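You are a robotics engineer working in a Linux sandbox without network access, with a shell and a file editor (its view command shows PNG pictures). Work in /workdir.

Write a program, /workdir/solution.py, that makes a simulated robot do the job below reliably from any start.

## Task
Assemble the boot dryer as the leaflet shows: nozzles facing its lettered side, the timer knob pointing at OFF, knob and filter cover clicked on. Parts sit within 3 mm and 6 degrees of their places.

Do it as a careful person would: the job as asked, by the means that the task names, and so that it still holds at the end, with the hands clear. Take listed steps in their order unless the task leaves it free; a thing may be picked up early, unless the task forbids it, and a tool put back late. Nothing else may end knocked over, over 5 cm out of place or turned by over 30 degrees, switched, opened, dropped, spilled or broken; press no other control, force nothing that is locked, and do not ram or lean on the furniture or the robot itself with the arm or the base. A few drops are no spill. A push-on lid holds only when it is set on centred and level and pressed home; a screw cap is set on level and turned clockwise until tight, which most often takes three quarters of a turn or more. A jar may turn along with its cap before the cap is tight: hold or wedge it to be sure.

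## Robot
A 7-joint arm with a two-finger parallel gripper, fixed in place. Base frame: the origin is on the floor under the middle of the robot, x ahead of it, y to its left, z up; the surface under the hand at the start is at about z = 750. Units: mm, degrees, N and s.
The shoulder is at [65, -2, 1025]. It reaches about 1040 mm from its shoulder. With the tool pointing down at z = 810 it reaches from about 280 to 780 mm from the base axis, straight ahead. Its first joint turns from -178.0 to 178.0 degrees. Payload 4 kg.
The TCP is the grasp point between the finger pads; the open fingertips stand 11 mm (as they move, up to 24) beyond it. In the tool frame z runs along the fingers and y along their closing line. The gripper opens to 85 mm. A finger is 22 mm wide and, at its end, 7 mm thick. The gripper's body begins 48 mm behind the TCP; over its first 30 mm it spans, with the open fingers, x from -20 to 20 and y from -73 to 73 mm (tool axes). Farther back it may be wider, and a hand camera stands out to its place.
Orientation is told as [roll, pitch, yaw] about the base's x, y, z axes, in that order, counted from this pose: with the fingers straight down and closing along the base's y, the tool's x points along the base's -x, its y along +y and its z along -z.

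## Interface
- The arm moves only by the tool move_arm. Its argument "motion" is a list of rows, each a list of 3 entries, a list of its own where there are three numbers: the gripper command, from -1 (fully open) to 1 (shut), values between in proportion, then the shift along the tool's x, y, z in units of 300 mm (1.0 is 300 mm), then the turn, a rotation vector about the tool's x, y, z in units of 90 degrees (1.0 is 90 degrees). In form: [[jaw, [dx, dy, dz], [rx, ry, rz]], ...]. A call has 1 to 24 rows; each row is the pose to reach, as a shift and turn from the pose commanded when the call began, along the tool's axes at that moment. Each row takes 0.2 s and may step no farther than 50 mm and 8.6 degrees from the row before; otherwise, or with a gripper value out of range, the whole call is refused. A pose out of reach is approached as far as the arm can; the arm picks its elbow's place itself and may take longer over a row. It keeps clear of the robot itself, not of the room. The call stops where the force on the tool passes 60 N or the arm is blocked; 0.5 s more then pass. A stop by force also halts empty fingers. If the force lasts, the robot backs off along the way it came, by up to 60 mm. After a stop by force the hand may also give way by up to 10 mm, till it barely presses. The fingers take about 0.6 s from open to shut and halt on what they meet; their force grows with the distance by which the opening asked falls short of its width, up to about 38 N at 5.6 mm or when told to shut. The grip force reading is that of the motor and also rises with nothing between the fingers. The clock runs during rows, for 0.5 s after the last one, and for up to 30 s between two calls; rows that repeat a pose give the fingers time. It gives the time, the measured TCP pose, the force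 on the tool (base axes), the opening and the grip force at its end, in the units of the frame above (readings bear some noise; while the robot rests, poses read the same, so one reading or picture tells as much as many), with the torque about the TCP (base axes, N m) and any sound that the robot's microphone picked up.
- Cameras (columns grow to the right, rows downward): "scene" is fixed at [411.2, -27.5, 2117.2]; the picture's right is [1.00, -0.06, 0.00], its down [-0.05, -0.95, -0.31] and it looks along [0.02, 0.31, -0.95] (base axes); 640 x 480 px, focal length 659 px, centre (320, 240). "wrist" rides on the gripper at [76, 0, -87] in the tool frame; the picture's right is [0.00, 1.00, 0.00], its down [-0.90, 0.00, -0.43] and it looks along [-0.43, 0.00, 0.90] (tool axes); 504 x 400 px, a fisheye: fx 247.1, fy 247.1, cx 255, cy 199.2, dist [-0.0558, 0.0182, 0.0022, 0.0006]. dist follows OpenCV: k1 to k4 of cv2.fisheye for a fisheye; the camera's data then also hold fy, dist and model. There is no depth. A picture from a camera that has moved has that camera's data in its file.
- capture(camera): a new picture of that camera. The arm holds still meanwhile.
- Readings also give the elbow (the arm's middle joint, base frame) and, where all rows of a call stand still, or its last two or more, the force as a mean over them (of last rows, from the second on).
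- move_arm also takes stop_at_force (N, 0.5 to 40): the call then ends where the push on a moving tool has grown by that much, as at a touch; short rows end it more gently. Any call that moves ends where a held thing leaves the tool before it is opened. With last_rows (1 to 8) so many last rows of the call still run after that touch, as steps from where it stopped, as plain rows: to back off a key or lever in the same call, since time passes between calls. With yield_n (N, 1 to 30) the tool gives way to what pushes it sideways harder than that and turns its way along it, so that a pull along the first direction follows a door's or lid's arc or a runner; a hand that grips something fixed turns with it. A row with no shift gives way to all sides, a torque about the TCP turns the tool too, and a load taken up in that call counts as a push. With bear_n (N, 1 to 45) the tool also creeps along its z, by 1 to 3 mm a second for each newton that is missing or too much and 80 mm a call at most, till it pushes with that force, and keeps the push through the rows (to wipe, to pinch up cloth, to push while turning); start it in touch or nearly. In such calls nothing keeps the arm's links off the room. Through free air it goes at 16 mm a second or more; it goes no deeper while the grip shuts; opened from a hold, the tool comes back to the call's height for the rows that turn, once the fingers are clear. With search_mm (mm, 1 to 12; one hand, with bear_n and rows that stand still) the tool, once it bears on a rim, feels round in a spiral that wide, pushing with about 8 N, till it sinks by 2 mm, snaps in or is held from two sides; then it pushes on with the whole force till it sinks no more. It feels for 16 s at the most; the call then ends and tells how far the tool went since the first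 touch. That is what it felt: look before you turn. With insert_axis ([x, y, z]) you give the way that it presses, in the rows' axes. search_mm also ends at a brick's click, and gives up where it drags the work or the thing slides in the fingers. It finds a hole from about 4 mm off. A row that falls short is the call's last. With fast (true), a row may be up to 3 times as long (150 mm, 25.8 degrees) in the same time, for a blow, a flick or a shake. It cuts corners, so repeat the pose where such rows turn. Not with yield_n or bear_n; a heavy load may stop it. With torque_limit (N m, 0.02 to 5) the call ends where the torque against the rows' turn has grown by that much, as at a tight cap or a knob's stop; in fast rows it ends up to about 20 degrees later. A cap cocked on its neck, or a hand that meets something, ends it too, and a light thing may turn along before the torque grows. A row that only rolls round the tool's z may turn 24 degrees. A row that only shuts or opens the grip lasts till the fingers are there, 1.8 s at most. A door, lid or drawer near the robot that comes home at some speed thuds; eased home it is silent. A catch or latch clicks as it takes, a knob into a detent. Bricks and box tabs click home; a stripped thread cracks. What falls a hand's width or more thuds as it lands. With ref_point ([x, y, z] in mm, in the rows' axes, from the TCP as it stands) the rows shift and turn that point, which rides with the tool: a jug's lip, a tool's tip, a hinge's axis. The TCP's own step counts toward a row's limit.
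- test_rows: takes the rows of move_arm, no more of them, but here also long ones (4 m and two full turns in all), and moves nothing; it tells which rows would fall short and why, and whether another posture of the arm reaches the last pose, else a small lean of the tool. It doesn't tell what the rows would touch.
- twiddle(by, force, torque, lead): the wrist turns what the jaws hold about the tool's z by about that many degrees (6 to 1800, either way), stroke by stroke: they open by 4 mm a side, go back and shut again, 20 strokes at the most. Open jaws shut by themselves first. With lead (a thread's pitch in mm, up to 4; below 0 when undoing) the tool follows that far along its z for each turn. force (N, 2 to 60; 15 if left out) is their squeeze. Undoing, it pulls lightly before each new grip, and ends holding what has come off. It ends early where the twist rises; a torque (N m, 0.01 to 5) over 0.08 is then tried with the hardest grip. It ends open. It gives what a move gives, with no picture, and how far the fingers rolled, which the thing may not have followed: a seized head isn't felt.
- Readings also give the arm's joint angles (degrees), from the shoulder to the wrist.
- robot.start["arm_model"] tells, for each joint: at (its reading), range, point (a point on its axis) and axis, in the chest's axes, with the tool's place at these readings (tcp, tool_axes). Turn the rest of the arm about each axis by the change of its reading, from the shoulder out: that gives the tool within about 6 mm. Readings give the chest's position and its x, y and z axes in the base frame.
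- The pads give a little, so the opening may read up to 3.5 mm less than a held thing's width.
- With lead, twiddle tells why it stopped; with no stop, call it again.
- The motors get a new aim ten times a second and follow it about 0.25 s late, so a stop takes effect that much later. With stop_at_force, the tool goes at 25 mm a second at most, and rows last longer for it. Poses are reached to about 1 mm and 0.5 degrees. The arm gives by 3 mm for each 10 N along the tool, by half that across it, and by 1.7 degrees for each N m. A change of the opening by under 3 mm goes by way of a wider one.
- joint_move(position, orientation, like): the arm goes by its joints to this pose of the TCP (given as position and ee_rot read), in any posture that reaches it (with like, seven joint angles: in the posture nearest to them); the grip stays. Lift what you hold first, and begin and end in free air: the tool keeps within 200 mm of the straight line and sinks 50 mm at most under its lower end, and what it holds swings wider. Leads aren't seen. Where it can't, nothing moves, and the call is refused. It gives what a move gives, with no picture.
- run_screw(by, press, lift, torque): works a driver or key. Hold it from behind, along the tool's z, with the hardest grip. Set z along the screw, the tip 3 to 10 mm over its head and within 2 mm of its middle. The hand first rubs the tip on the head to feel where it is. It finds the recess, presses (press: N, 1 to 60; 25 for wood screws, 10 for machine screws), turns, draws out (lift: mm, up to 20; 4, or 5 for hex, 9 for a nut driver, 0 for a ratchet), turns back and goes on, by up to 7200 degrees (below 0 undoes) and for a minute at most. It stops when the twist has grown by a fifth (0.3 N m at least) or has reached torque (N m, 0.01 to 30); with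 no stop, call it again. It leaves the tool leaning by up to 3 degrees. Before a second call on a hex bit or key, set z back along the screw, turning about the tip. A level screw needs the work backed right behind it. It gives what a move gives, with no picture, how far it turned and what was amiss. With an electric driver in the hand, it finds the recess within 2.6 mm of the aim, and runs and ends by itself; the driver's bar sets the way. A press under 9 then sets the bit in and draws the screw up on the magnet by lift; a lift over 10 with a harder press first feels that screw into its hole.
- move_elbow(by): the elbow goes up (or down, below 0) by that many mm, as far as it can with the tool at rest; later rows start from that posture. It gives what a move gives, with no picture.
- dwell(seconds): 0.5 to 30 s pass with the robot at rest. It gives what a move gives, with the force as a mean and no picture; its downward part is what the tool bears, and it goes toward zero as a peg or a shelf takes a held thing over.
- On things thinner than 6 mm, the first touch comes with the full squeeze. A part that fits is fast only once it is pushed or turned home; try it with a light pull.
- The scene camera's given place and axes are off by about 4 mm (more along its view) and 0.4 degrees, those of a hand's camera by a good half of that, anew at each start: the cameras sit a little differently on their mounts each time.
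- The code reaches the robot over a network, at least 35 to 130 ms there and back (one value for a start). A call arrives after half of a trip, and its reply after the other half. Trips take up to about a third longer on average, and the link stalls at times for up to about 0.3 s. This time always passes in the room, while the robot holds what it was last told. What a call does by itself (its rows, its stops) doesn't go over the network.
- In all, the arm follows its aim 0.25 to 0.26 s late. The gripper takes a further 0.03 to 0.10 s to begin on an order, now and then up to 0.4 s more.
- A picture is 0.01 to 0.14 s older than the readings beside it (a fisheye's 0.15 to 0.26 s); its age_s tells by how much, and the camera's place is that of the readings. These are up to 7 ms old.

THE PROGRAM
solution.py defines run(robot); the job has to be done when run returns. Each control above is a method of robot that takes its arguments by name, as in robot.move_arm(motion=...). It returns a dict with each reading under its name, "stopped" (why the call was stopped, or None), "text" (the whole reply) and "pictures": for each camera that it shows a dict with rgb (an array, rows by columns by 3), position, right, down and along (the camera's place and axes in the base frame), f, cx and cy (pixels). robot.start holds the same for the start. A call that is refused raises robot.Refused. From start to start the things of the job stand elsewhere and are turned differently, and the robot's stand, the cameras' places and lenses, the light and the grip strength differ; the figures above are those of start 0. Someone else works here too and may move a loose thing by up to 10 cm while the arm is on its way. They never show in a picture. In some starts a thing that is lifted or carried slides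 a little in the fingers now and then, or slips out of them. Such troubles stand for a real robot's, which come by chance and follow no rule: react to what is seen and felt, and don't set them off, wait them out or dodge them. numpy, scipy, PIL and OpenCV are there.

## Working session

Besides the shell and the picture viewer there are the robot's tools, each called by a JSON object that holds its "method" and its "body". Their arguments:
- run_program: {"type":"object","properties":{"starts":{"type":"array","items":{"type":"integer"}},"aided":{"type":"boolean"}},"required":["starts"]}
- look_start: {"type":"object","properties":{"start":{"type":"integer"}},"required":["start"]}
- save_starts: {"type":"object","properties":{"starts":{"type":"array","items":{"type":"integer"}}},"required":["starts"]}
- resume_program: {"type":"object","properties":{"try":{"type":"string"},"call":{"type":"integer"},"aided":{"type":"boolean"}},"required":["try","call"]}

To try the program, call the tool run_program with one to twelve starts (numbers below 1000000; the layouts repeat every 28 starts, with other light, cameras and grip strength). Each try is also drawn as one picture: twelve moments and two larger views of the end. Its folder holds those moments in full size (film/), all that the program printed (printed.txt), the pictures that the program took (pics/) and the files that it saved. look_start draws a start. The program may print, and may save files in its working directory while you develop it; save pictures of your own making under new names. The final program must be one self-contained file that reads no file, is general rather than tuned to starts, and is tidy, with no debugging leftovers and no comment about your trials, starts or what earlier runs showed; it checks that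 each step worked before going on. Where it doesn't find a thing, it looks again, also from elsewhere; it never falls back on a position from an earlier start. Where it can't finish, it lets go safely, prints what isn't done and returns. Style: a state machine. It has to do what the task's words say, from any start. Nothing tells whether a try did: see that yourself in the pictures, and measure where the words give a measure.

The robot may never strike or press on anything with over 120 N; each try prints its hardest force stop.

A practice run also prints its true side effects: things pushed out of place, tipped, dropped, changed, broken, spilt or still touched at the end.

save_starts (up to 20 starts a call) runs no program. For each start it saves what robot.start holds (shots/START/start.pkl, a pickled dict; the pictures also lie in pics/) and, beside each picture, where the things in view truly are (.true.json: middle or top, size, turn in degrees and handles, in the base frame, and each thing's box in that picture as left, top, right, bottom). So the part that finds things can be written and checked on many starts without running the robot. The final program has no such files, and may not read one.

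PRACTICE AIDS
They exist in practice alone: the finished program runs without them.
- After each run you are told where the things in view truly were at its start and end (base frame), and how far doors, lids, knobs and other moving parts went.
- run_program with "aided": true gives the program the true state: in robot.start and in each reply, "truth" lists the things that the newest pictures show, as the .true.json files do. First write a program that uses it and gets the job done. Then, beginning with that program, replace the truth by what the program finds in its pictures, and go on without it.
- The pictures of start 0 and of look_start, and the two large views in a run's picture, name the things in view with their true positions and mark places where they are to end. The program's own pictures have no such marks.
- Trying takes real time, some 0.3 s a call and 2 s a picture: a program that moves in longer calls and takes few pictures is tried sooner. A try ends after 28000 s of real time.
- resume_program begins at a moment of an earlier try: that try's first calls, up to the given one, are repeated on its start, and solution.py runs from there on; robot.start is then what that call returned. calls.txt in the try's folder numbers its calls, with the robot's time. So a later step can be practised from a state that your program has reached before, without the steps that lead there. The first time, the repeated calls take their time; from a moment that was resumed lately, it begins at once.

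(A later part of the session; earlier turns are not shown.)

```bash
cd /workdir; ls; wc -l src/*.py; cat build.sh; cat exp/shim.py
```

```text
__pycache__
build.sh
c1.py
c2.py
c3.py
cal0.pkl
cal_base.py
calib.py
d1.pkl
d2.pkl
d3.pkl
data_a.pkl
data_c.pkl
det.sh
ed.py
exp
explore_lib.py
fit0.py
lib.py
mg.py
mk2.py
mkdata.py
mont.py
o1
o2
pics
runs
shots
show.py
show2.py
solution.py
src
src_v1
start0
t1.py
t10.py
t11.py
t12.py
t13.out
t13.py
t14.py
t15.py
t16.py
t17.py
t18.py
t19.py
t2.py
t20.py
t3.py
t4.cache
t4.py
t5.py
t6.py
t7.py
t8.py
t9.py
tl.py
truth.py
v
vis0.py
   87 src/10_geom.py
  117 src/20_mesh.py
  205 src/30_kit.py
  269 src/40_vision.py
  241 src/45_find.py
  203 src/60_arm.py
  115 src/65_scene.py
  341 src/70_plan.py
  527 src/80_job.py
 2105 total
#!/bin/bash
cd /workdir; cat src/*.py > solution.py
if [ "$1" = dev ]; then cat exp/shim.py $2 >> solution.py; fi
python -m py_compile solution.py && wc -l solution.py


# ---- development shim ----
import pickle as _pk, time as _time, traceback as _tb
_NAMES={'grey air tube':TUBE,'orange nozzle':NOZZLE,'teal extension tube':EXTENSION,'black odour filter':FILTER,'blue filter cover':COVER,'red timer knob':KNOB}
class _Rec:
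    def __init__(s,robot):
        s._r=robot; s.start=robot.start; s.Refused=robot.Refused; s.log=[('start',None,robot.start,None)]; s.job=None; s.truth=None; s.state=None
    def __getattr__(s,name):
        def call(**kw):
            r=getattr(s._r,name)(**kw); j=s.job
            ctx=dict(state=s.state)
            if name=='capture':
                s.truth=r.get('truth'); s.tool=j.arm.tool
                ctx.update(lens=j.arm.lens.copy(),width=j.arm.opening,base=j.scene.base,leaflet=j.scene.leaflet,filled=[SEATS.index(x) for x in j.scene.filled],loose=[(PART_KINDS.index(p.kind),p.frame) for p in j.scene.loose],holding=j.holding,
                           move=j.move and dict(kind=PART_KINDS.index(j.move.part.kind),frame=j.move.part.frame,grip=j.move.grip,goal=j.move.goal,seat=j.move.seat and SEATS.index(j.move.seat)))
            else:
                extra=[l for l in r['text'].split('\n') if l.split(':')[0] not in('clock','position','ee_rot','wrist_force','wrist_torque','width','gripper_force','joint angles','elbow','chest position','chest axes','mean force') and not l.startswith('joints allow') and l.strip()]
                extra=[l.split(';')[0].replace('the force on the tool changed by as much as was asked','touch').replace('the tool went since the first touch','went').replace('it sank and bears again, or is held from two sides','sank').replace('stopped in row','stop') for l in extra]
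                m=j.move; ctx.update(aim=m and m.release,offset=j.arm.offset)
                if extra or r['stopped']:
                    print('      #%d'%len(s.log),s.state,name if name!='move_arm' else '',*[k[0]+'%.0f'%v for k,v in kw.items() if k in('stop_at_force','bear_n')],'Fz%.0f'%r['wrist_force'][2],*extra,
                          np.round(r['position']+j.arm.offset-m.release[:3,3],1) if m and s.state in('lower','press') else '')
            s.log.append((name,kw,r,ctx)); return r
        return call
def _true_err(rec,kind,frame):
    T=[t for t in rec.truth or [] if _NAMES.get(t['name']) is kind]
    if not T: return ''
    c=apply(frame,(0,-9.5,41.5) if kind is NOZZLE else (0,0,kind.shape.centre[2]))
    t=min(T,key=lambda t:np.linalg.norm(c-t['centre']))
    return 'err %s yaw %s tilt %.1f/%s'%(np.round(c-t['centre'],1),'%.0f'%wrap(heading(frame[:,0])-t['yaw']) if kind.directed else '-',tilt_of(frame),t['tilt'])
def run(robot):
    np.set_printoptions(suppress=True,linewidth=200)
    rec=_Rec(robot); job=rec.job=Assembly(rec); G=globals()
    def traced(name):
        f=getattr(job,name)
        def g():
            rec.state=name; t=_time.process_time(); r=f(); dt=_time.process_time()-t; m=job.move
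            if name=='survey': print('   lens',job.arm.lens.round(2),'base',job.scene.base[:3,3].round(1),round(heading(job.scene.base[:,0]),1),'leaflet',job.scene.leaflet is not None,'parts',len(job.scene.loose),'clutter',len(job.scene.clutter))
            if name=='choose' and r is State.APPROACH: print('   plan',m.part.kind.name,m.part.centre.round(),'tilt %.0f'%tilt_of(m.part.frame),'->',m.seat.at if m.seat else m.goal[:3,3].round(),'cost %.1f lean %.0f/%.0f'%(m.cost,180-tilt_of(m.pick),180-tilt_of(m.release)),'open',m.opening,'#%d'%len(rec.log))
            if name=='align' and r is State.LOWER and rec.truth and job.holding:
                c=apply(rec.tool@m.grip,(0,-9.5,41.5) if m.part.kind is NOZZLE else (0,0,m.part.kind.shape.centre[2])); T=[t for t in rec.truth if _NAMES.get(t['name']) is m.part.kind]
                if T and min(np.linalg.norm(c-t['centre']) for t in T)>4.5: print('      UNSEEN SLIDE',_true_err(rec,m.part.kind,rec.tool@m.grip),'#%d'%len(rec.log))
            if dt>15 or name in('search','find_dryer','give_up','turn','review'): print('   ',name,'->',r.name,'%.0fs cpu'%dt,'#%d'%len(rec.log))
            return r
        setattr(job,name,g)
    for st in State:
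        if st is not State.DONE: traced(st.name.lower())
    _measure=GripGauge.measure
    def _mg(self,views,grip):
        g=_measure(self,views,grip); ch=g@inverse(grip); kind=self.kind
        print('      measure',(g[:3,3]-grip[:3,3]).round(1),turn_vector(ch).round(1),_true_err(rec,kind,views[-1].tool@g),'#%d'%(len(rec.log)-1)); return g
    GripGauge.measure=_mg
    if 'hook' in G: hook(rec,job)
    import builtins; out=open('details.txt','w'); G['print']=lambda *a: None if str(a[0]).startswith('Fitted') else builtins.print(*a,file=out,flush=True)
    try: job.run()
    except Exception: builtins.print(_tb.format_exc()[-400:]); print(_tb.format_exc())
    finally:
        GripGauge.measure=_measure
        _pk.dump(rec.log,open('log.pkl','wb'))
    G['print']=builtins.print
    print('filled',len(job.scene.filled),'clock',job.arm.reading['clock'],'cpu %.0f'%_time.process_time())
```

```bash
cd /workdir; cat src/10*.py src/20*.py src/30*.py
```

```text
import copy
import itertools
from dataclasses import dataclass, field
from enum import Enum, auto
from functools import cached_property, lru_cache

import cv2
import numpy as np
from scipy.spatial import ConvexHull
from scipy.spatial.transform import Rotation

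# ----------------------------------------------------------------------------
# Rigid motions. A pose is a 4 x 4 matrix; lengths in mm, angles in degrees.
# ----------------------------------------------------------------------------

UP = np.array([0.0, 0.0, 1.0])
TOOL_DOWN = np.diag([-1.0, 1.0, -1.0])


def pose(position=(0, 0, 0), rotation=None):
    result = np.eye(4)
    result[:3, 3] = position
    if rotation is not None:
        result[:3, :3] = rotation
    return result


def turn(vector):
    """Rotation matrix of a rotation vector."""
    return cv2.Rodrigues(np.radians(np.asarray(vector, float)))[0]


def turn_vector(rotation):
    return Rotation.from_matrix(rotation[:3, :3]).as_rotvec(degrees=True)


def yawed(angle):
    return turn([0, 0, angle])


def inverse(frame):
    return pose(-frame[:3, :3].T @ frame[:3, 3], frame[:3, :3].T)


def apply(frame, points):
    """The points moved by a pose; with a stack of poses, one set of points for each."""
    origin = frame[:3, 3] if frame.ndim == 2 else frame[:, None, :3, 3]
    return np.asarray(points) @ np.swapaxes(frame[..., :3, :3], -1, -2) + origin


def nudged(frame, change, about):
    """frame after a shift and a turn (six numbers) along the axes of the pose about."""
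    return about @ pose(change[:3], turn(change[3:6])) @ inverse(about) @ frame


def shifted(frame, offset):
    result = frame.copy()
    result[..., :3, 3] += offset
    return result


def unit(vectors):
    return vectors / (np.linalg.norm(vectors, axis=-1, keepdims=True) + 1e-12)


def wrap(angle):
    return (angle + 180.0) % 360.0 - 180.0


def heading(vector):
    return np.degrees(np.arctan2(vector[..., 1], vector[..., 0]))


def tilt_of(frame):
    return np.degrees(np.arccos(np.clip(frame[..., 2, 2], -1, 1)))


def tipped(up):
    """The least rotation that makes a direction point up."""
    up = unit(np.asarray(up, float))
    return turn(unit(np.cross(up, UP)) * np.degrees(np.arccos(up[2])))


def flat_distance(a, b):
    return np.linalg.norm(np.asarray(a)[..., :2] - np.asarray(b)[..., :2], axis=-1)


# ----------------------------------------------------------------------------
# Shapes: surfaces lofted through rings, with a rough colour for each band.
# ----------------------------------------------------------------------------

BACKDROP = (165, 165, 165)
HOLE = (25, 25, 25)


def ring(radius, z, at=(0, 0), sides=40):
    angles = np.arange(sides) * 2 * np.pi / sides
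    return np.c_[at[0] + radius * np.cos(angles), at[1] + radius * np.sin(angles), np.full(sides, z)]


def oval(ahead, z, tilt, half_width, half_depth, sides=40):
    """A cross-section of a duct that bends towards -y."""
    section = ring(1.0, 0.0, sides=sides) * (half_width, half_depth, 0)
    return apply(pose((0, -ahead, z), turn([tilt, 0, 0])), section)


def lathe(profile, at=(0, 0), sides=40):
    """A loft from rows of (radius, height, colour of the band up to the next row)."""
    return [(ring(r, float(z), at, sides), colour) for r, z, colour in profile]


def block(low, high, colour=None):
    (x0, y0, z0), (x1, y1, z1) = low, high
    corners = np.array([[x0, y0], [x1, y0], [x1, y1], [x0, y1]], float)
    middle = np.tile(corners.mean(0), (4, 1))
    levels = ((middle, z0), (corners, z0), (corners, z1), (middle, z1))
    return [(np.c_[xy, np.full(4, z)], colour) for xy, z in levels]


class Shape:
    """A mesh of quads. Bands without a colour hide things but give no edges."""

    def __init__(self, *lofts):
        self.lofts = lofts
        quads, colours, edges = [], [], []
        for loft in lofts:
            first, sides = len(quads), len(loft[0][0])
            for band, ((low, colour), (high, _)) in enumerate(zip(loft, loft[1:])):
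                for k in range(sides):
                    n, here = (k + 1) % sides, len(quads)
                    quads.append([low[k], low[n], high[n], high[k]])
                    colours.append(colour or (np.nan,) * 3)
                    edges.append((low[n], high[n], here, first + band * sides + n))
                    if band:
                        edges.append((low[k], low[n], here - sides, here))
        self.quads, self.colours = np.array(quads), np.array(colours, float)
        self.normals = unit(np.cross(self.quads[:, 2] - self.quads[:, 0], self.quads[:, 3] - self.quads[:, 1]))
        self.middles = self.quads.mean(1)
        self.ends = np.array([edge[:2] for edge in edges])
        self.faces = np.array([edge[2:] for edge in edges])
        self.corners = np.unique(self.quads.reshape(-1, 3), axis=0)
        self.centre = (self.corners.min(0) + self.corners.max(0)) / 2
        self.radius = np.linalg.norm(self.corners - self.centre, axis=1).max()

    def moved_lofts(self, frame):
        return [[(apply(frame, points), colour) for points, colour in loft] for loft in self.lofts]

    @cached_property
    def cloud(self):
        """Points spread over the surface, for clearance checks."""
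        spacing = 4.0 if self.radius < 100 else 7.0
        points = []
        for a, b, c, d in self.quads:
            across = max(np.linalg.norm(b - a), np.linalg.norm(c - d))
            s = np.linspace(0, 1, int(across / spacing) + 2)[:, None, None]
            t = np.linspace(0, 1, int(np.linalg.norm(d - a) / spacing) + 2)[None, :, None]
            points.append(((a + s * (b - a)) * (1 - t) + (d + s * (c - d)) * t).reshape(-1, 3))
        points = np.vstack(points)
        points = points[np.argsort(-points[:, 2])]
        return points[np.unique(np.round(points / spacing), axis=0, return_index=True)[1]]

    def facing(self, eye):
        return np.sum(self.normals * (eye - self.middles), 1) > 0

    def outline(self, eye, spacing):
        """Points on the edges that face eye, with their tangents, the way into the nearer
        band, its colour, the colour step towards it, and whether they stand against the backdrop."""
        front = self.facing(eye)
        a, b = self.faces.T
        near, far = np.where(front[a], a, b), np.where(front[a], b, a)
        outer = (front[a] != front[b]) & np.any(self.colours[far] != HOLE, 1)
        step = self.colours[near] - np.where(outer[:, None], BACKDROP, self.colours[far])
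        keep = np.flatnonzero(front[near] & (np.nan_to_num(np.abs(step)).max(1) > 0))
        span = self.ends[keep, 1] - self.ends[keep, 0]
        run = np.r_[0, np.cumsum(np.linalg.norm(span, axis=1))]
        along = np.arange(spacing / 2, run[-1], spacing)
        index = np.searchsorted(run, along, side="right") - 1
        share = (along - run[index]) / np.diff(run)[index]
        edge = keep[index]
        points = self.ends[edge, 0] + span[index] * share[:, None]
        inward = unit(self.middles[near[edge]] - self.ends[edge].mean(1))
        return points, unit(span[index]), inward, self.colours[near[edge]], step[edge], outer[edge]

    def hides(self, eye, points):
        """Which of the points lie behind this shape as seen from eye."""
        rays = points - eye
        reach = np.linalg.norm(rays, axis=1)
        rays = rays / reach[:, None]
        hidden = np.zeros(len(points), bool)
        near = np.linalg.norm(np.cross(rays, self.centre - eye), axis=1) < self.radius
        if near.any():
            front = self.facing(eye)
            corners, normals = self.quads[front] - eye, self.normals[front]
            inside = np.ones((near.sum(), len(corners)), bool)
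            for k in range(4):
                inside &= rays[near] @ np.cross(corners[:, k - 1], corners[:, k]).T <= 1e-9
            ray, face = np.nonzero(inside)
            ray = np.flatnonzero(near)[ray]
            slope = np.minimum(np.sum(rays[ray] * normals[face], 1), -1e-9)
            depth = np.sum(corners[face, 0] * normals[face], 1) / slope
            hidden[ray[depth < reach[ray] - 3]] = True
        return hidden


# ----------------------------------------------------------------------------
# The kit. Every part has its origin under its axis; nozzle mouths, the knob's
# pointer and the base's lettered side all face -y.
# ----------------------------------------------------------------------------

GREY, TEAL, ORANGE = (115, 115, 115), (45, 100, 100), (215, 85, 30)
BLACK, BLUE, RED = (40, 40, 40), (45, 75, 150), (150, 45, 45)
COLLAR, PAPER = (70, 70, 70), (235, 235, 235)
DECK_HEIGHT = 52.0
DECK_HALF = np.array([115.0, 75.0])
SOCKETS = [(-80, -43), (80, -43), (-80, 43), (80, 43)]
WELL, SHAFT = (0, 36), (0, -40)
UPRIGHT, ON_SIDE, INVERTED = np.eye(3), turn([90, 0, 0]), turn([180, 0, 0])


def spigot(colour):
    return lathe([(12.8, 17, HOLE), (12.8, 0, colour), (13.5, 0, colour), (14.8, 2, colour), (14.8, 16, colour),
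                  (19, 16, colour)])


def tube_shape(height, colour):
    top = [(19, height - 0.4, colour), (15.3, height - 0.4, HOLE), (15.3, 17, HOLE), (12.8, 17, HOLE)]
    return Shape(spigot(colour) + lathe(top))


def puck_shape(radius, height, colour):
    return Shape(lathe([(0, 0, colour), (radius, 0, colour), (radius, height - 0.8, colour),
                        (radius - 0.8, height, colour), (0, height, colour)]))


def nozzle_shape():
    sections = [(0, 36.4, 0, 19, 19), (2.2, 50, 22, 19.5, 17.6), (12, 64.2, 48, 20.7, 14.4),
                (27.2, 73.9, 56, 20.8, 9.8), (35.6, 76.9, 70, 19.2, 8.2)]
    mouth = [(35.6, 76.9, 70, 17.2, 6.2), (35.6, 76.9, 70, 0, 0)]
    return Shape(lathe([(0, 17, HOLE)]) + spigot(ORANGE) + [(oval(*s), ORANGE) for s in sections]
                 + [(oval(*s), HOLE) for s in mouth])


def base_shape():
    def collar(outer, inner, top, at):
        return lathe([(0, DECK_HEIGHT, COLLAR), (outer, DECK_HEIGHT, COLLAR), (outer, top, COLLAR),
                      (inner, top, HOLE), (inner, DECK_HEIGHT, HOLE), (0, DECK_HEIGHT, HOLE)], at)

    shaft = lathe([(0, DECK_HEIGHT, None), (3, DECK_HEIGHT, None), (3, 66, None), (0, 66, None)], SHAFT, 6)
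    return Shape(block((*-DECK_HALF, 0), (*DECK_HALF, DECK_HEIGHT - 0.2)), shaft,
                 collar(25, 21, 73, WELL), *(collar(21, 15.8, 69, at) for at in SOCKETS))


def leaflet_shape():
    def level(half, y, z, depth):
        return np.array([[-half, y, z], [half, y, z], [half, y + depth, z], [-half, y + depth, z]], float), PAPER

    sheet = [level(0, -96, 0, 0), level(210, -96, 0, 2), level(210, 52, 265, 2), level(0, 52, 265, 0)]
    return Shape(sheet, block((-130, 15, 0), (130, 96, 150)))


@dataclass(frozen=True)
class Hold:
    """A point of a part that the pads can take between them."""
    height: float
    overshoot: float            # how far the fingertips go past it
    ahead: float = 0.0
    tilt: float = 0.0           # of the part's cross-section there
    round: bool = True          # if not, the pads must be on the part's left and right


@dataclass(frozen=True, eq=False)
class Kind:
    name: str
    shape: Shape
    colour: tuple = None
    width: float = 0.0          # between the pads
    holds: tuple = ()           # the best first
    rests: tuple = (UPRIGHT, ON_SIDE, INVERTED)     # its ways to lie on the table
    directed: bool = False      # its turn about the vertical matters
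    clicks: bool = False


# The directions in a fallen nozzle that may point up: on a side, on its back, or on its mouth.
NOZZLE_RESTS = [(1, -0.1, 0), (-1, -0.1, 0), (0.5, -0.85, -0.2), (-0.5, -0.85, -0.2), (0, -0.97, -0.25),
                (0, -0.74, -0.67), (0, 0.94, 0.33)]

FILTER = Kind("odour filter", puck_shape(20, 34, BLACK), BLACK, 40, (Hold(26, 9), Hold(26, 4), Hold(17, 5)),
              (UPRIGHT, ON_SIDE))
COVER = Kind("filter cover", puck_shape(28.5, 24, BLUE), BLUE, 57, (Hold(14, 9), Hold(17, 7), Hold(7, 7)),
             clicks=True)
KNOB = Kind("timer knob", puck_shape(15.7, 18, RED), RED, 32, (Hold(11, 7), Hold(15, 6), Hold(3, 6)),
            directed=True, clicks=True)
TUBE = Kind("air tube", tube_shape(96, GREY), GREY, 38, (Hold(76, 15), Hold(62, 9), Hold(32, 9)))
EXTENSION = Kind("extension tube", tube_shape(66, TEAL), TEAL, 38, (Hold(47, 15), Hold(44, 8), Hold(28, 8)))
NOZZLE = Kind("nozzle", nozzle_shape(), ORANGE, 40,
              (Hold(48, 16, 2, round=False), Hold(60, 14, 10, round=False), Hold(29, 6), Hold(50, 8, 2.2, 22)),
              (UPRIGHT, *map(tipped, NOZZLE_RESTS)), directed=True)
BASE = Kind("base", base_shape())
LEAFLET = Kind("leaflet", leaflet_shape())


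@dataclass(frozen=True, eq=False)
class Seat:
    kind: Kind
    at: tuple
    height: float   # of the seated part's underside
    depth: float    # how far it slides in after it meets the rim
    hover: float    # how far above its place it can be moved sideways

    @property
    def frame(self):
        return pose((*self.at, self.height))


# The leaflet's steps in their order; seats within one step may be filled in any order.
STEPS = [
    [Seat(FILTER, WELL, 52, 22, 28)],
    [Seat(COVER, WELL, 66, 8, 26)],
    [Seat(KNOB, SHAFT, 53, 13, 19)],
    [Seat(TUBE, at, 54, 16, 22) for at in SOCKETS],
    [Seat(EXTENSION, at, 134, 16, 22) for at in SOCKETS[2:]],
    [Seat(NOZZLE, at, 134, 16, 22) for at in SOCKETS[:2]],
    [Seat(NOZZLE, at, 184, 16, 22) for at in SOCKETS[2:]],
]
SEATS = [seat for step in STEPS for seat in step]
PART_KINDS = (FILTER, COVER, KNOB, TUBE, EXTENSION, NOZZLE)


@dataclass(eq=False)
class Thing:
    kind: Kind
    frame: np.ndarray

    @property
    def centre(self):
        return apply(self.frame, self.kind.shape.centre)

    @property
    def upright(self):
        return tilt_of(self.frame) < 10

    @property
    def ready(self):
        """Whether it may go straight to its seat; parts that are pressed on are first stood upright."""
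        return self.upright or not self.kind.clicks

    @property
    def reversed(self):
        """The pose of a round part turned end over end."""
        return self.frame @ pose(2 * self.kind.shape.centre, INVERTED)

    @property
    def body(self):
        return self.kind.shape, self.frame


@lru_cache(maxsize=4)
def dryer_shape(seats):
    """The base with the parts of these seats on it."""
    return Shape(*BASE.shape.lofts, *(loft for seat in seats for loft in seat.kind.shape.moved_lofts(seat.frame)))


def resting_pose(kind, rotation, place, floor):
    """The part so turned, with its middle over place and its lowest point on the floor."""
    origin = np.r_[place[:2], 0] - rotation @ kind.shape.centre
    origin[2] = floor - (kind.shape.corners @ rotation[2]).min()
    return pose(origin, rotation)


# ----------------------------------------------------------------------------
# The hand, as boxes in the tool frame.
# ----------------------------------------------------------------------------

FULL_OPENING = 85.0
CAMERA_IN_TOOL = pose((75.7, 0, -86.6), turn([0, -25.47, 0]) @ yawed(90))


def tip_length(opening):
    """How far the fingertips stand beyond the TCP; they swing on 57 mm links."""
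    return np.sqrt(57.15 ** 2 - (opening / 2 - 5) ** 2) - 32.1


def finger_boxes(opening):
    y, tip = opening / 2, tip_length(opening)
    right = [((-11, y, tip - 7), (11, y + 7.5, tip)),
             ((-11, y, tip - 39), (11, y + 13.5, tip - 6)),
             ((-16, y - 2, tip - 52), (16, y + 31, tip - 38)),
             ((-19, max(y - 14, 0), -50), (19, min(y + 44, 75), tip - 50))]
    left = [((x0, -y1, z0), (x1, -y0, z1)) for (x0, y0, z0), (x1, y1, z1) in right]
    return right + left + [((-20, -75, -100), (20, 75, -48)), ((-32, -42, -102), (32, 42, -78))]


HOUSING_BOXES = [((60, -14, -114), (98, 14, -80)), ((35, -10, -125), (70, 10, -98)),
                 ((35, -46, -168), (78, 46, -133)), ((-55, -18, -119), (-30, 18, -80)),
                 ((-39, -39, -135), (39, 39, -98)), ((-45, -45, -360), (45, 45, -135))]


@lru_cache(maxsize=32)
def hand_shape(opening):
    """What of the hand can hide things from the camera."""
    def level(z, inner, outer):
        return np.array([[-19, inner, z], [19, inner, z], [19, outer, z], [-19, outer, z]], float), None

    y, tip, boxes = opening / 2, tip_length(opening), finger_boxes(opening)
    link = [level(-52, 11, 11), level(-52, 11, 75), level(tip - 38, y + 1, y + 33), level(tip - 38, y + 1, y + 1)]
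    other_link = [(points * (-1, -1, 1), None) for points, _ in link]
    return Shape(link, other_link, block((-15, -75, -100), (15, 75, -48)), *(block(*boxes[k]) for k in (0, 1, 4, 5)))
```

```bash
cd /workdir; cat src/40*.py src/45*.py
```

```text
# ----------------------------------------------------------------------------
# Vision: the outline of a shape is matched to the edges in pictures.
# A "body" is a pair of a shape and its pose.
# ----------------------------------------------------------------------------

FISHEYE_HALF_ANGLE = np.radians(58)


def sample(image, pixels):
    flat = pixels.reshape(-1, 2).astype(np.float32)
    grid = np.resize(flat, (len(flat) // 1024 + 1, 1024, 2)) if len(flat) else np.zeros((1, 1, 2), np.float32)
    values = cv2.remap(image, grid, None, cv2.INTER_LINEAR, borderMode=cv2.BORDER_REPLICATE)
    return values.reshape(-1, *image.shape[2:])[:len(flat)].reshape(pixels.shape[:-1] + image.shape[2:])


def ramp(values, zero, one):
    return np.clip((values - zero) / (one - zero), 0, 1)


def chroma(rgb):
    rgb = np.asarray(rgb, np.float32)
    level = rgb.mean(-1, keepdims=True)
    return (rgb - level) / (level + 12)


def likeness(rgb, colour):
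    """From 0 to 1, how well each pixel could be a lit or shaded patch of that colour."""
    seen, wanted = chroma(rgb), chroma(colour)
    strength, full = np.linalg.norm(seen, axis=-1), np.linalg.norm(wanted)
    if full > 0.1:
        return ramp(unit(seen) @ unit(wanted), 0.85, 0.94) * ramp(strength / full, 0.2, 0.4)
    level = rgb.mean(-1)
    return ramp(strength, 0.3, 0.2) * ramp(level, colour[0] + 70, colour[0] + 40) * ramp(level / colour[0], 0, 0.2)


class View:
    """A picture. lens holds the camera's correction: shift, turn, and focal length in per cent."""

    def __init__(self, picture, lens, opening=None):
        rgb = np.asarray(picture["rgb"], np.float32)
        height, width = rgb.shape[:2]
        typical = np.percentile(rgb[:height * 3 // 5, width // 5:-width // 5].reshape(-1, 3), 60, axis=0)
        cast = np.clip(typical / typical.mean(), 0.87, 1.15)
        self.rgb = rgb * np.float32(150 / np.clip(typical.mean(), 100, 220) / cast)
        axes = Rotation.from_matrix(np.c_[picture["right"], picture["down"], picture["along"]]).as_matrix()
        self.given = pose(picture["position"], axes)
        self.focal = np.array([picture["f"], picture.get("fy", picture["f"])])
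        self.middle = np.array([picture["cx"], picture["cy"]])
        self.size = np.array([width, height])
        self.dist = picture["dist"] if picture.get("model") == "fisheye" else None
        self.lens = lens
        self.tool = self.given @ inverse(CAMERA_IN_TOOL)
        self.blockers = [] if opening is None else [(hand_shape(round(np.clip(opening, 0, 85))), self.tool)]
        self.light_backdrop = True
        self._blurred, self._like = {}, {}

    def of_held_part(self):
        """The same picture in the tool frame, where anything may lie behind an outline."""
        view = copy.copy(self)
        view.given, view.tool, view.light_backdrop = CAMERA_IN_TOOL, np.eye(4), False
        view.blockers = [(shape, view.tool) for shape, _ in self.blockers]
        return view

    def frame(self, lens=None):
        lens = self.lens if lens is None else lens
        return self.given @ pose(lens[:3], turn(lens[3:6]))

    @property
    def eye(self):
        return self.frame()[:3, 3]

    def project(self, points, lens=None):
        lens = self.lens if lens is None else lens
        local = apply(inverse(self.frame(lens)), points)
        if self.dist is None:
            scale = 1 / np.maximum(local[..., 2], 1.0)
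        else:
            off_axis = np.hypot(local[..., 0], local[..., 1]) + 1e-9
            angle = np.arctan2(off_axis, local[..., 2])
            scale = angle * np.polyval([*self.dist[::-1], 1], angle ** 2) / off_axis
        return self.middle + self.focal * (1 + lens[6] / 100) * local[..., :2] * scale[..., None]

    def mm_per_pixel(self, point):
        return np.linalg.norm(point - self.eye) / self.focal[0]

    def in_picture(self, pixels):
        inside = np.all((pixels > 3) & (pixels < self.size - 4), -1)
        if self.dist is not None:
            inside &= np.linalg.norm(pixels - self.middle, axis=-1) < self.focal[0] * FISHEYE_HALF_ANGLE
        return inside

    def sees(self, points, bodies=()):
        seen = self.in_picture(self.project(points))
        for shape, frame in (*self.blockers, *bodies):
            back = inverse(frame)
            seen[seen] = ~shape.hides(apply(back, self.eye), apply(back, points[seen]))
        return seen

    def blurred(self, sigma):
        """The picture and its gradients along columns and rows, blurred by about sigma pixels."""
        sigma = 0.7 * 1.4 ** max(0, round(np.log(sigma / 0.7) / np.log(1.4)))
        if sigma not in self._blurred:
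            image = cv2.GaussianBlur(self.rgb, (0, 0), sigma)
            slopes = [cv2.Sobel(image, -1, dx, 1 - dx, scale=(sigma + 0.6) / 8) for dx in (1, 0)]
            self._blurred[sigma] = image, *slopes
        return self._blurred[sigma]

    @cached_property
    def light(self):
        """The picture in proportion to the light, where the lens's blur does not displace edges."""
        return cv2.GaussianBlur(self.rgb ** 2, (0, 0), 0.7)

    def like(self, colour):
        if colour not in self._like:
            self._like[colour] = likeness(self.blurred(0.7)[0], colour).astype(np.float32)
        return self._like[colour]

    def rectified(self, frame, half, cell):
        """The picture on the xy plane of frame (rows along y), and the points of that grid."""
        ticks = np.arange(-half, half + cell / 2, cell)
        points = apply(frame, np.dstack([*np.meshgrid(ticks, ticks), np.zeros((len(ticks),) * 2)]))
        return sample(self.blurred(0.7)[0], self.project(points)), points


class Outline:
    """The visible edge points of a body in one view."""

    def __init__(self, view, body, others, spacing):
        shape, frame = body
        back = inverse(frame)
        eye = apply(back, view.eye)
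        points, tangents, inward, colours, step, outer = shape.outline(eye, spacing)
        exposed = ~shape.hides(eye, points)
        placed = apply(frame, points)
        pixels = view.project(placed)
        along = unit(view.project(apply(frame, points + tangents / 10)) - pixels)
        normals = np.c_[along[:, 1], -along[:, 0]]
        normals *= np.sign(np.sum(normals * (view.project(apply(frame, points + inward / 10)) - pixels), 1))[:, None]
        keep = exposed & view.sees(placed, others)
        grey = step.mean(1, keepdims=True)
        self.view, self.share = view, keep.sum() / max(exposed.sum(), 1)
        self.points, self.pixels, self.normals, self.outer = points[keep], pixels[keep], normals[keep], outer[keep]
        self.tint = unit(step - 0.7 * grey)[keep]
        self.either_way = (outer & (np.abs(step).max(1) < (60 if view.light_backdrop else 255)))[keep]
        self.fills = [(colour, self.outer & np.all(colours[keep] == colour, 1))
                      for colour in set(map(tuple, colours[keep & outer])) - {HOLE}]

    def __len__(self):
        return len(self.points)

    def filled(self, pixels, inward):
        """From 0 to 1, whether the body's colour begins at these pixels (rows of one per point)."""
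        fill = np.ones(pixels.shape[:-1])
        for colour, which in self.fills:
            like, step = self.view.like(colour), self.normals[which] * inward
            fill[:, which] = sample(like, pixels[:, which] + step)
            if np.ptp(colour) and not self.view.light_backdrop:
                fill[:, which] *= 1 - 0.7 * sample(like, pixels[:, which] - 2 * step)
        return fill

    def contrast(self, slopes):
        """The strength of colour slopes (rows of one per point) as edges of the expected kind."""
        return np.where(self.either_way, np.linalg.norm(slopes, axis=-1), np.sum(slopes * self.tint, -1))

    def agreement(self, frames, blur):
        """For each pose and point, from 0 to 1, how well the picture shows the expected edge."""
        pixels = self.view.project(apply(frames, self.points))
        gx, gy = (sample(image, pixels) for image in self.view.blurred(blur)[1:])
        nx, ny = self.normals.T[..., None]
        across, along = np.maximum(self.contrast(gx * nx + gy * ny), 0), self.contrast(gx * ny - gy * nx)
        fill = self.filled(pixels, 1.3 + blur)
        return across ** 2 / (across ** 2 + along ** 2 + 30) * fill * self.view.in_picture(pixels)

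    def edges(self, reach):
        """The offset along each normal to the fitting edge, NaN where there is none."""
        ticks = np.arange(-reach - 0.5, reach + 0.51, 0.25)
        profile = sample(self.view.light, self.pixels[:, None] + self.normals[:, None] * ticks[:, None])
        profile = profile / (2 * np.sqrt(profile.mean((1, 2), keepdims=True)) + 10)
        slope = self.contrast(np.swapaxes(profile[:, 4:] - profile[:, :-4], 0, 1)).T
        ticks, before, here, after = ticks[3:-3], slope[:, :-2], slope[:, 1:-1], slope[:, 2:]
        peaks = (here >= before) & (here > after) & (here > 4) & (self.outer[:, None] | (np.abs(ticks) <= 2))
        peaks &= self.filled(self.pixels + self.normals * ticks[:, None, None], 1.5).T > 0.25
        merit = np.where(peaks, np.sqrt(np.abs(here)) * np.exp(-1.4 * (ticks / reach) ** 2), 0)
        best = np.arange(len(merit)), merit.argmax(1)
        bend = np.minimum(before[best] - 2 * here[best] + after[best], -1e-6)
        offsets = ticks[best[1]] + 0.125 * (before[best] - after[best]) / bend
        return np.where(merit[best] > 0, offsets, np.nan)


def outlines(views, body, others=(), pixels_apart=2.0):
    """The body's outlines in the views that show a fair part of it."""
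    shape, frame = body
    found = []
    for view in views:
        spacing = max(pixels_apart * view.mm_per_pixel(apply(frame, shape.centre)), shape.radius / 40)
        outline = Outline(view, body, others, spacing)
        if len(outline) >= 10 and outline.share > 0.15:
            found.append(outline)
    return found


def best_of(views, body, frames, step, others=()):
    """Of poses near the body's own and about step mm apart, the best match and its score."""
    scores, weight = np.zeros(len(frames)), 1e-9
    for outline in outlines(views, body, others, 3.0):
        blur = 0.5 * step / outline.view.mm_per_pixel(apply(body[1], body[0].centre))
        scores += outline.agreement(frames, blur).mean(1) * outline.share
        weight += outline.share
    best = scores.argmax()
    return frames[best], scores[best] / weight


def slid_about(frame, about, xs, ys, zs):
    """The pose shifted over a grid along the axes of about."""
    offsets = np.array(list(itertools.product(xs, ys, zs))) @ about[:3, :3].T
    frames = np.tile(frame, (len(offsets), 1, 1))
    frames[:, :3, 3] += offsets
    return frames


def span(half, step):
    return np.arange(-(half // step), half // step + 1) * step


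def fit(views, body, about, slack, others=(), reaches=(3.0, 2.0, 1.5), lens_slack=None):
    """Refine a pose. slack is how far it may shift and turn along the axes of about.
    With lens_slack the correction of the views' camera is refined along with it."""
    shape, start = body
    lens = views[0].lens
    slack = np.r_[slack, np.zeros(7) if lens_slack is None else lens_slack]
    free = np.flatnonzero(slack)
    guess = np.r_[np.zeros(6), lens]
    for reach in reaches:
        matches = []
        for outline in outlines(views, (shape, nudged(start, guess, about)), others):
            offsets = outline.edges(reach)
            hit = ~np.isnan(offsets)
            targets = outline.pixels[hit] + outline.normals[hit] * offsets[hit, None]
            matches.append((outline.view, outline.points[hit], outline.normals[hit], targets))
        count = sum(len(match[1]) for match in matches)
        if count < 10:
            break

        def misses(values):
            frame, trial = nudged(start, values, about), None if lens_slack is None else values[6:]
            return np.concatenate([np.sum(normals * (view.project(apply(frame, points), trial) - targets), 1)
                                   for view, points, normals, targets in matches])

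        for _ in range(3):
            miss = misses(guess)
            slopes = np.array([misses(guess + 0.01 * np.eye(13)[k]) - miss for k in free]).T / 0.01
            weights = min(1, 40 * len(matches) / count) / 0.3 ** 2 / (1 + (4 * miss / reach) ** 2)
            normal = slopes.T @ (slopes * weights[:, None]) + np.diag(slack[free] ** -2.0)
            guess[free] -= np.linalg.solve(normal, slopes.T @ (miss * weights) + guess[free] / slack[free] ** 2)
        if lens_slack is not None:
            lens[:] = guess[6:]
    return nudged(start, guess, about)


def quality(views, body, others=()):
    """From 0 to 1, how much of the outline the views confirm; and how many whole views that makes."""
    score, weight = 0.0, 1e-9
    for outline in outlines(views, body, others):
        sharp = np.abs(np.nan_to_num(outline.edges(2.0), nan=9)) < 1.0
        score += outline.share * np.mean(sharp * outline.agreement(body[1][None], 0.7)[0])
        weight += outline.share
    return score / weight, weight


# ----------------------------------------------------------------------------
# Finding things on the table.
# ----------------------------------------------------------------------------

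CELL = 4.0
LEVEL = np.eye(4)


def darkness(rgb, cells):
    """How much darker each spot of a rectified picture is than its surroundings."""
    level = rgb.max(-1)
    around = cv2.morphologyEx(level, cv2.MORPH_CLOSE, cv2.getStructuringElement(cv2.MORPH_ELLIPSE, (cells, cells)))
    return 1 - level / (around + 1)


def peaks(score, points, least, apart, most):
    """The points at the highest local maxima of a score map."""
    top = (score >= cv2.dilate(score, np.ones((3, 3)))) & (score > least)
    found = []
    for point in points[top][np.argsort(-score[top])]:
        if all(flat_distance(point, other) > apart for other in found):
            found.append(point)
            if len(found) == most:
                break
    return found


def top_face(view, kind, frame):
    """The picture of a round part's top, the places of its pixels on the part, and which of them show it."""
    radius, _, height = kind.shape.corners.max(0)
    patch, points = view.rectified(frame @ pose((0, 0, height)), radius, radius / 60)
    flat = apply(inverse(frame), points)[..., :2]
    seen = view.sees(points.reshape(-1, 3)).reshape(flat.shape[:2])
    return patch, flat, seen & (np.linalg.norm(flat, axis=-1) < 0.88 * radius)


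def right_way_round(view, part):
    """The pose of the knob or the cover, reversed if the end in view calls for it."""
    facing = unit(view.eye - part.centre) @ part.frame[:3, 2]
    top_in_view, bottom_in_view = (part.frame, part.reversed) if facing > 0 else (part.reversed, part.frame)
    patch, flat, face = top_face(view, part.kind, top_in_view)
    if abs(facing) < 0.6 or face.mean() < 0.4:
        return part.frame
    if part.kind is KNOB:
        bore = np.linalg.norm(flat, axis=-1) < 2.5
        is_top = np.median(patch[bore][:, 0]) > 0.65 * np.median(patch[face][:, 0])
    else:
        is_top = np.mean(darkness(patch, 11)[face] > 0.12) > 0.12
    return top_in_view if is_top else bottom_in_view


def pointer_heading(view, frame):
    """The direction of the white line on the knob's top in the knob's frame, or None."""
    patch, flat, face = top_face(view, KNOB, frame)
    if face.mean() < 0.3:
        return None
    white = np.where(face, patch[..., 1:].mean(-1) - np.median(patch[face][:, 1:]), 0)
    count, labels = cv2.connectedComponents((white > max(0.45 * white.max(), 15)).astype(np.uint8))
    if count < 2:
        return None
    line = labels == max(range(1, count), key=lambda label: white[labels == label].sum())
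    middle = np.average(flat[line], 0, white[line])
    spreads, axes = np.linalg.eigh(np.cov(flat[line].T, aweights=white[line]))
    along = axes[:, 1] * np.sign(axes[:, 1] @ middle)
    if not (2 < spreads[1] ** 0.5 < 5.5 and spreads[1] > 3 * spreads[0] and along @ unit(middle) > 0.93):
        return None
    return heading(along)


class TableMap:
    """A square of the table as some views show it, at the height of a level plane."""

    def __init__(self, views, middle, half, height, others=()):
        self.patches, self.seen = [], []
        for view in views:
            patch, self.points = view.rectified(pose((*middle[:2], height)), half, CELL)
            coarse = self.points[::3, ::3]
            seen = view.sees(coarse.reshape(-1, 3), others).reshape(coarse.shape[:2]).astype(np.float32)
            self.patches.append(patch)
            self.seen.append(cv2.resize(seen, patch.shape[:2]) > 0.9)
        self.times_seen = np.sum(self.seen, 0)

    def mean(self, measure, blur):
        total = sum(measure(patch) * seen for patch, seen in zip(self.patches, self.seen))
        return cv2.GaussianBlur(np.float32(total / (self.times_seen + 0.3)), (0, 0), blur / CELL)

    def bare(self):
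        """Where some view shows nothing but the smooth, grey table top."""
        found = False
        for patch, seen in zip(self.patches, self.seen):
            level = patch.mean(-1)
            rough = cv2.morphologyEx(level, cv2.MORPH_GRADIENT, np.ones((3, 3))) > 0.16 * level
            found = found | seen & ~rough & (level > 100) & (np.linalg.norm(chroma(patch), axis=-1) < 0.1)
        return found


def scan(views, shape, starts, half, step, others=()):
    """The best match among the start poses, each slid over the table by up to half."""
    ticks = span(half, step)
    return max((best_of(views, (shape, start), slid_about(start, LEVEL, ticks, ticks, [0]), step, others)
                for start in starts), key=lambda match: match[1])


def turned_about(frame, point, angles):
    return [nudged(frame, [0, 0, 0, 0, 0, angle], pose(point)) for angle in angles]


def find_base(views, floor):
    """The pose of the empty base, found by its five dark collars; or None."""
    collars = np.array([(*np.subtract(at, WELL), 0) for at in SOCKETS])
    angles = np.arange(0, 360, 3)
    guesses = []
    for view in views:
        table = TableMap([view], view.eye, 640, floor + 64)
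        dark = table.mean(lambda patch: darkness(patch, 19), 8)
        for well in peaks(dark, table.points, 0.3, 30, 40):
            places = np.array([well + collars @ yawed(angle).T for angle in angles])
            scores = sample(dark, (places - table.points[0, 0])[..., :2] / CELL).min(1)
            rotation = yawed(angles[scores.argmax()])
            guesses.append((scores.max(), pose(np.r_[well[:2], floor] - rotation @ (*WELL, 0), rotation)))
    for _, frame in sorted(guesses, key=lambda guess: -guess[0])[:4]:
        frame = scan(views, BASE.shape, turned_about(frame, frame[:3, 3], span(4, 2)), 9, 3)[0]
        frame = fit(views, (BASE.shape, frame), frame, [5, 5, 3, 0, 0, 3])
        score, weight = quality(views, (BASE.shape, frame))
        if score > 0.45 and weight > 0.6:
            return frame
    return None


def find_leaflet(views, base):
    """The pose of the leaflet, which stands near the base and roughly faces it; or None."""
    matches = []
    for angle in range(0, 360, 5):
        facing = pose(base[:3, 3], yawed(angle))
        start = facing @ pose((0, 270, 0))
        frames = slid_about(start, facing, span(180, 15), span(120, 10), [0])
        matches.append(best_of(views, (LEAFLET.shape, start), frames, 12))
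    best, best_score = None, 0.3
    for frame, _ in sorted(matches, key=lambda match: -match[1])[:8]:
        frame = scan(views, LEAFLET.shape, turned_about(frame, frame[:3, 3], span(3, 1.5)), 12, 4)[0]
        frame = fit(views, (LEAFLET.shape, frame), frame, [5, 5, 0, 0, 0, 2])
        score = quality(views, (LEAFLET.shape, frame))[0]
        if score > best_score:
            best, best_score = frame, score
    return best


def refit(views, thing, others, slack=4.0):
    """The part's pose refined on the table, and how well the views confirm it."""
    upright = tilt_of(thing.frame) % 180 < 1
    spin = 8 if thing.kind is NOZZLE or not upright else 0
    freedom = [slack, slack, 0, 0, 0, spin]
    frame = fit(views, thing.body, pose(thing.centre), freedom, others)
    return frame, *quality(views, (thing.kind.shape, frame), others)


def likely_places(views, kind, top, middle, half, floor, others, most):
    """Where the views show the kind's colour at all heights up to top."""
    def measure(patch):
        return likeness(patch, kind.colour) * (1 if np.ptp(kind.colour) else 2.5 * darkness(patch, 19))

    shares = (0.2, 0.6, 0.97) if top > 60 else (0.5,)
    tables = [TableMap(views, middle, half, floor + share * top, others) for share in shares]
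    score = np.prod([table.mean(measure, 6) for table in tables], 0) ** (1 / len(tables))
    return peaks(score, tables[0].points, 0.25, 30, most)


def find_parts(views, kind, rests, middle, half, floor, others, most):
    """Parts of a kind in a square of the table, as (score, thing), the best first."""
    found = []
    for rest in rests:
        top = np.ptp(kind.shape.corners @ rest[2])
        angles = range(0, 360, 15) if kind is NOZZLE or rest is ON_SIDE else [0]
        for place in likely_places(views, kind, top, middle, half, floor, others, most):
            near = sorted(views, key=lambda view: np.linalg.norm(view.eye - place))[:5]
            starts = [resting_pose(kind, yawed(angle) @ rest, place, floor) for angle in angles]
            frame, rough = scan(near, kind.shape, starts, 18, 3, others)
            if rough > 0.2:
                frame, score, weight = refit(near, Thing(kind, frame), others)
                found.append((score * weight / (weight + 0.2), Thing(kind, frame)))
    return sorted(found, key=lambda match: -match[0])


def find_dryer(views, dryer, others):
    """The pose of a dryer that has been moved some way from where it was; or None."""
    shape, before = dryer
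    starts = [start for place in slid_about(before, LEVEL, span(120, 60), span(120, 60), [0])
              for start in turned_about(place, place[:3, 3], span(48, 6))]
    frame = scan(views, shape, starts, 30, 6, others)[0]
    frame = scan(views, shape, turned_about(frame, frame[:3, 3], span(4, 2)), 9, 3, others)[0]
    frame = fit(views, (shape, frame), frame, [5, 5, 0.3, 0, 0, 3], others)
    return frame if quality(views, (shape, frame), others)[0] > 0.45 else None


class GripGauge:
    """Tells how a part sits in the fingers, by comparison with a picture taken just after the grasp."""

    def __init__(self, view, kind, grip):
        self.kind, self.pads = kind, pose((0, 0, tip_length(kind.width) - 12))
        view = view.of_held_part()
        self.first_grip, self.bias = grip, np.eye(4)
        self.first_score, apparent = self.match(view, grip)
        if self.first_score > 0.45:
            self.bias = inverse(apparent) @ grip
        else:
            score, found = self.search(view, grip)
            if score > 0.45:
                self.first_grip = found
            self.first_score = max(score, 0.5)

    def match(self, view, start):
        slack = [3, 0.7, 3, 1.5, 1.5, 1.5] if self.kind is NOZZLE else [3, 0.4, 3, 0.7, 1.5, 0]
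        frame = fit([view], (self.kind.shape, start), self.pads, slack)
        return quality([view], (self.kind.shape, frame))[0], frame

    def search(self, view, grip):
        """The best match if the part may have slid and swung between the pads, and a nozzle also rocked."""
        shape, ticks = self.kind.shape, span(6, 1.2)
        changes = [[x, 0, z, 0, angle, 0] for x, z, angle in itertools.product((-6, 6), (-6, 6, 18), span(24, 3))]
        if self.kind is NOZZLE:
            changes += [[0, 0, 0, *angles] for angles in itertools.product(span(12, 4), (-6, 0, 6), span(12, 4))]
        starts = (nudged(grip, change, self.pads) for change in changes)
        rough = sorted((best_of([view], (shape, start), slid_about(start, self.pads, ticks, [0], ticks), 1.2)
                        for start in starts), key=lambda match: -match[1])
        doubt = 0.002 if shape.radius > 35 else 0.006      # per degree; a squat part's outline hardly shows a tilt
        matches = [self.match(view, frame) for frame in (grip, *(frame for frame, _ in rough[:12]))]
        return max(((score - doubt * np.linalg.norm(turn_vector(frame @ inverse(grip))), frame)
                    for score, frame in matches), key=lambda match: match[0])

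    def score(self, view, grip):
        return quality([view.of_held_part()], (self.kind.shape, grip @ inverse(self.bias)))[0]

    def confirms(self, view, grip):
        return self.score(view, grip) > 0.7 * self.first_score

    def measure(self, view, grip):
        """The part's pose in the tool frame if it has clearly moved from grip, else None."""
        score, found = self.search(view.of_held_part(), grip @ inverse(self.bias))
        return found @ self.bias if score > 1.3 * self.score(view, grip) else None
```

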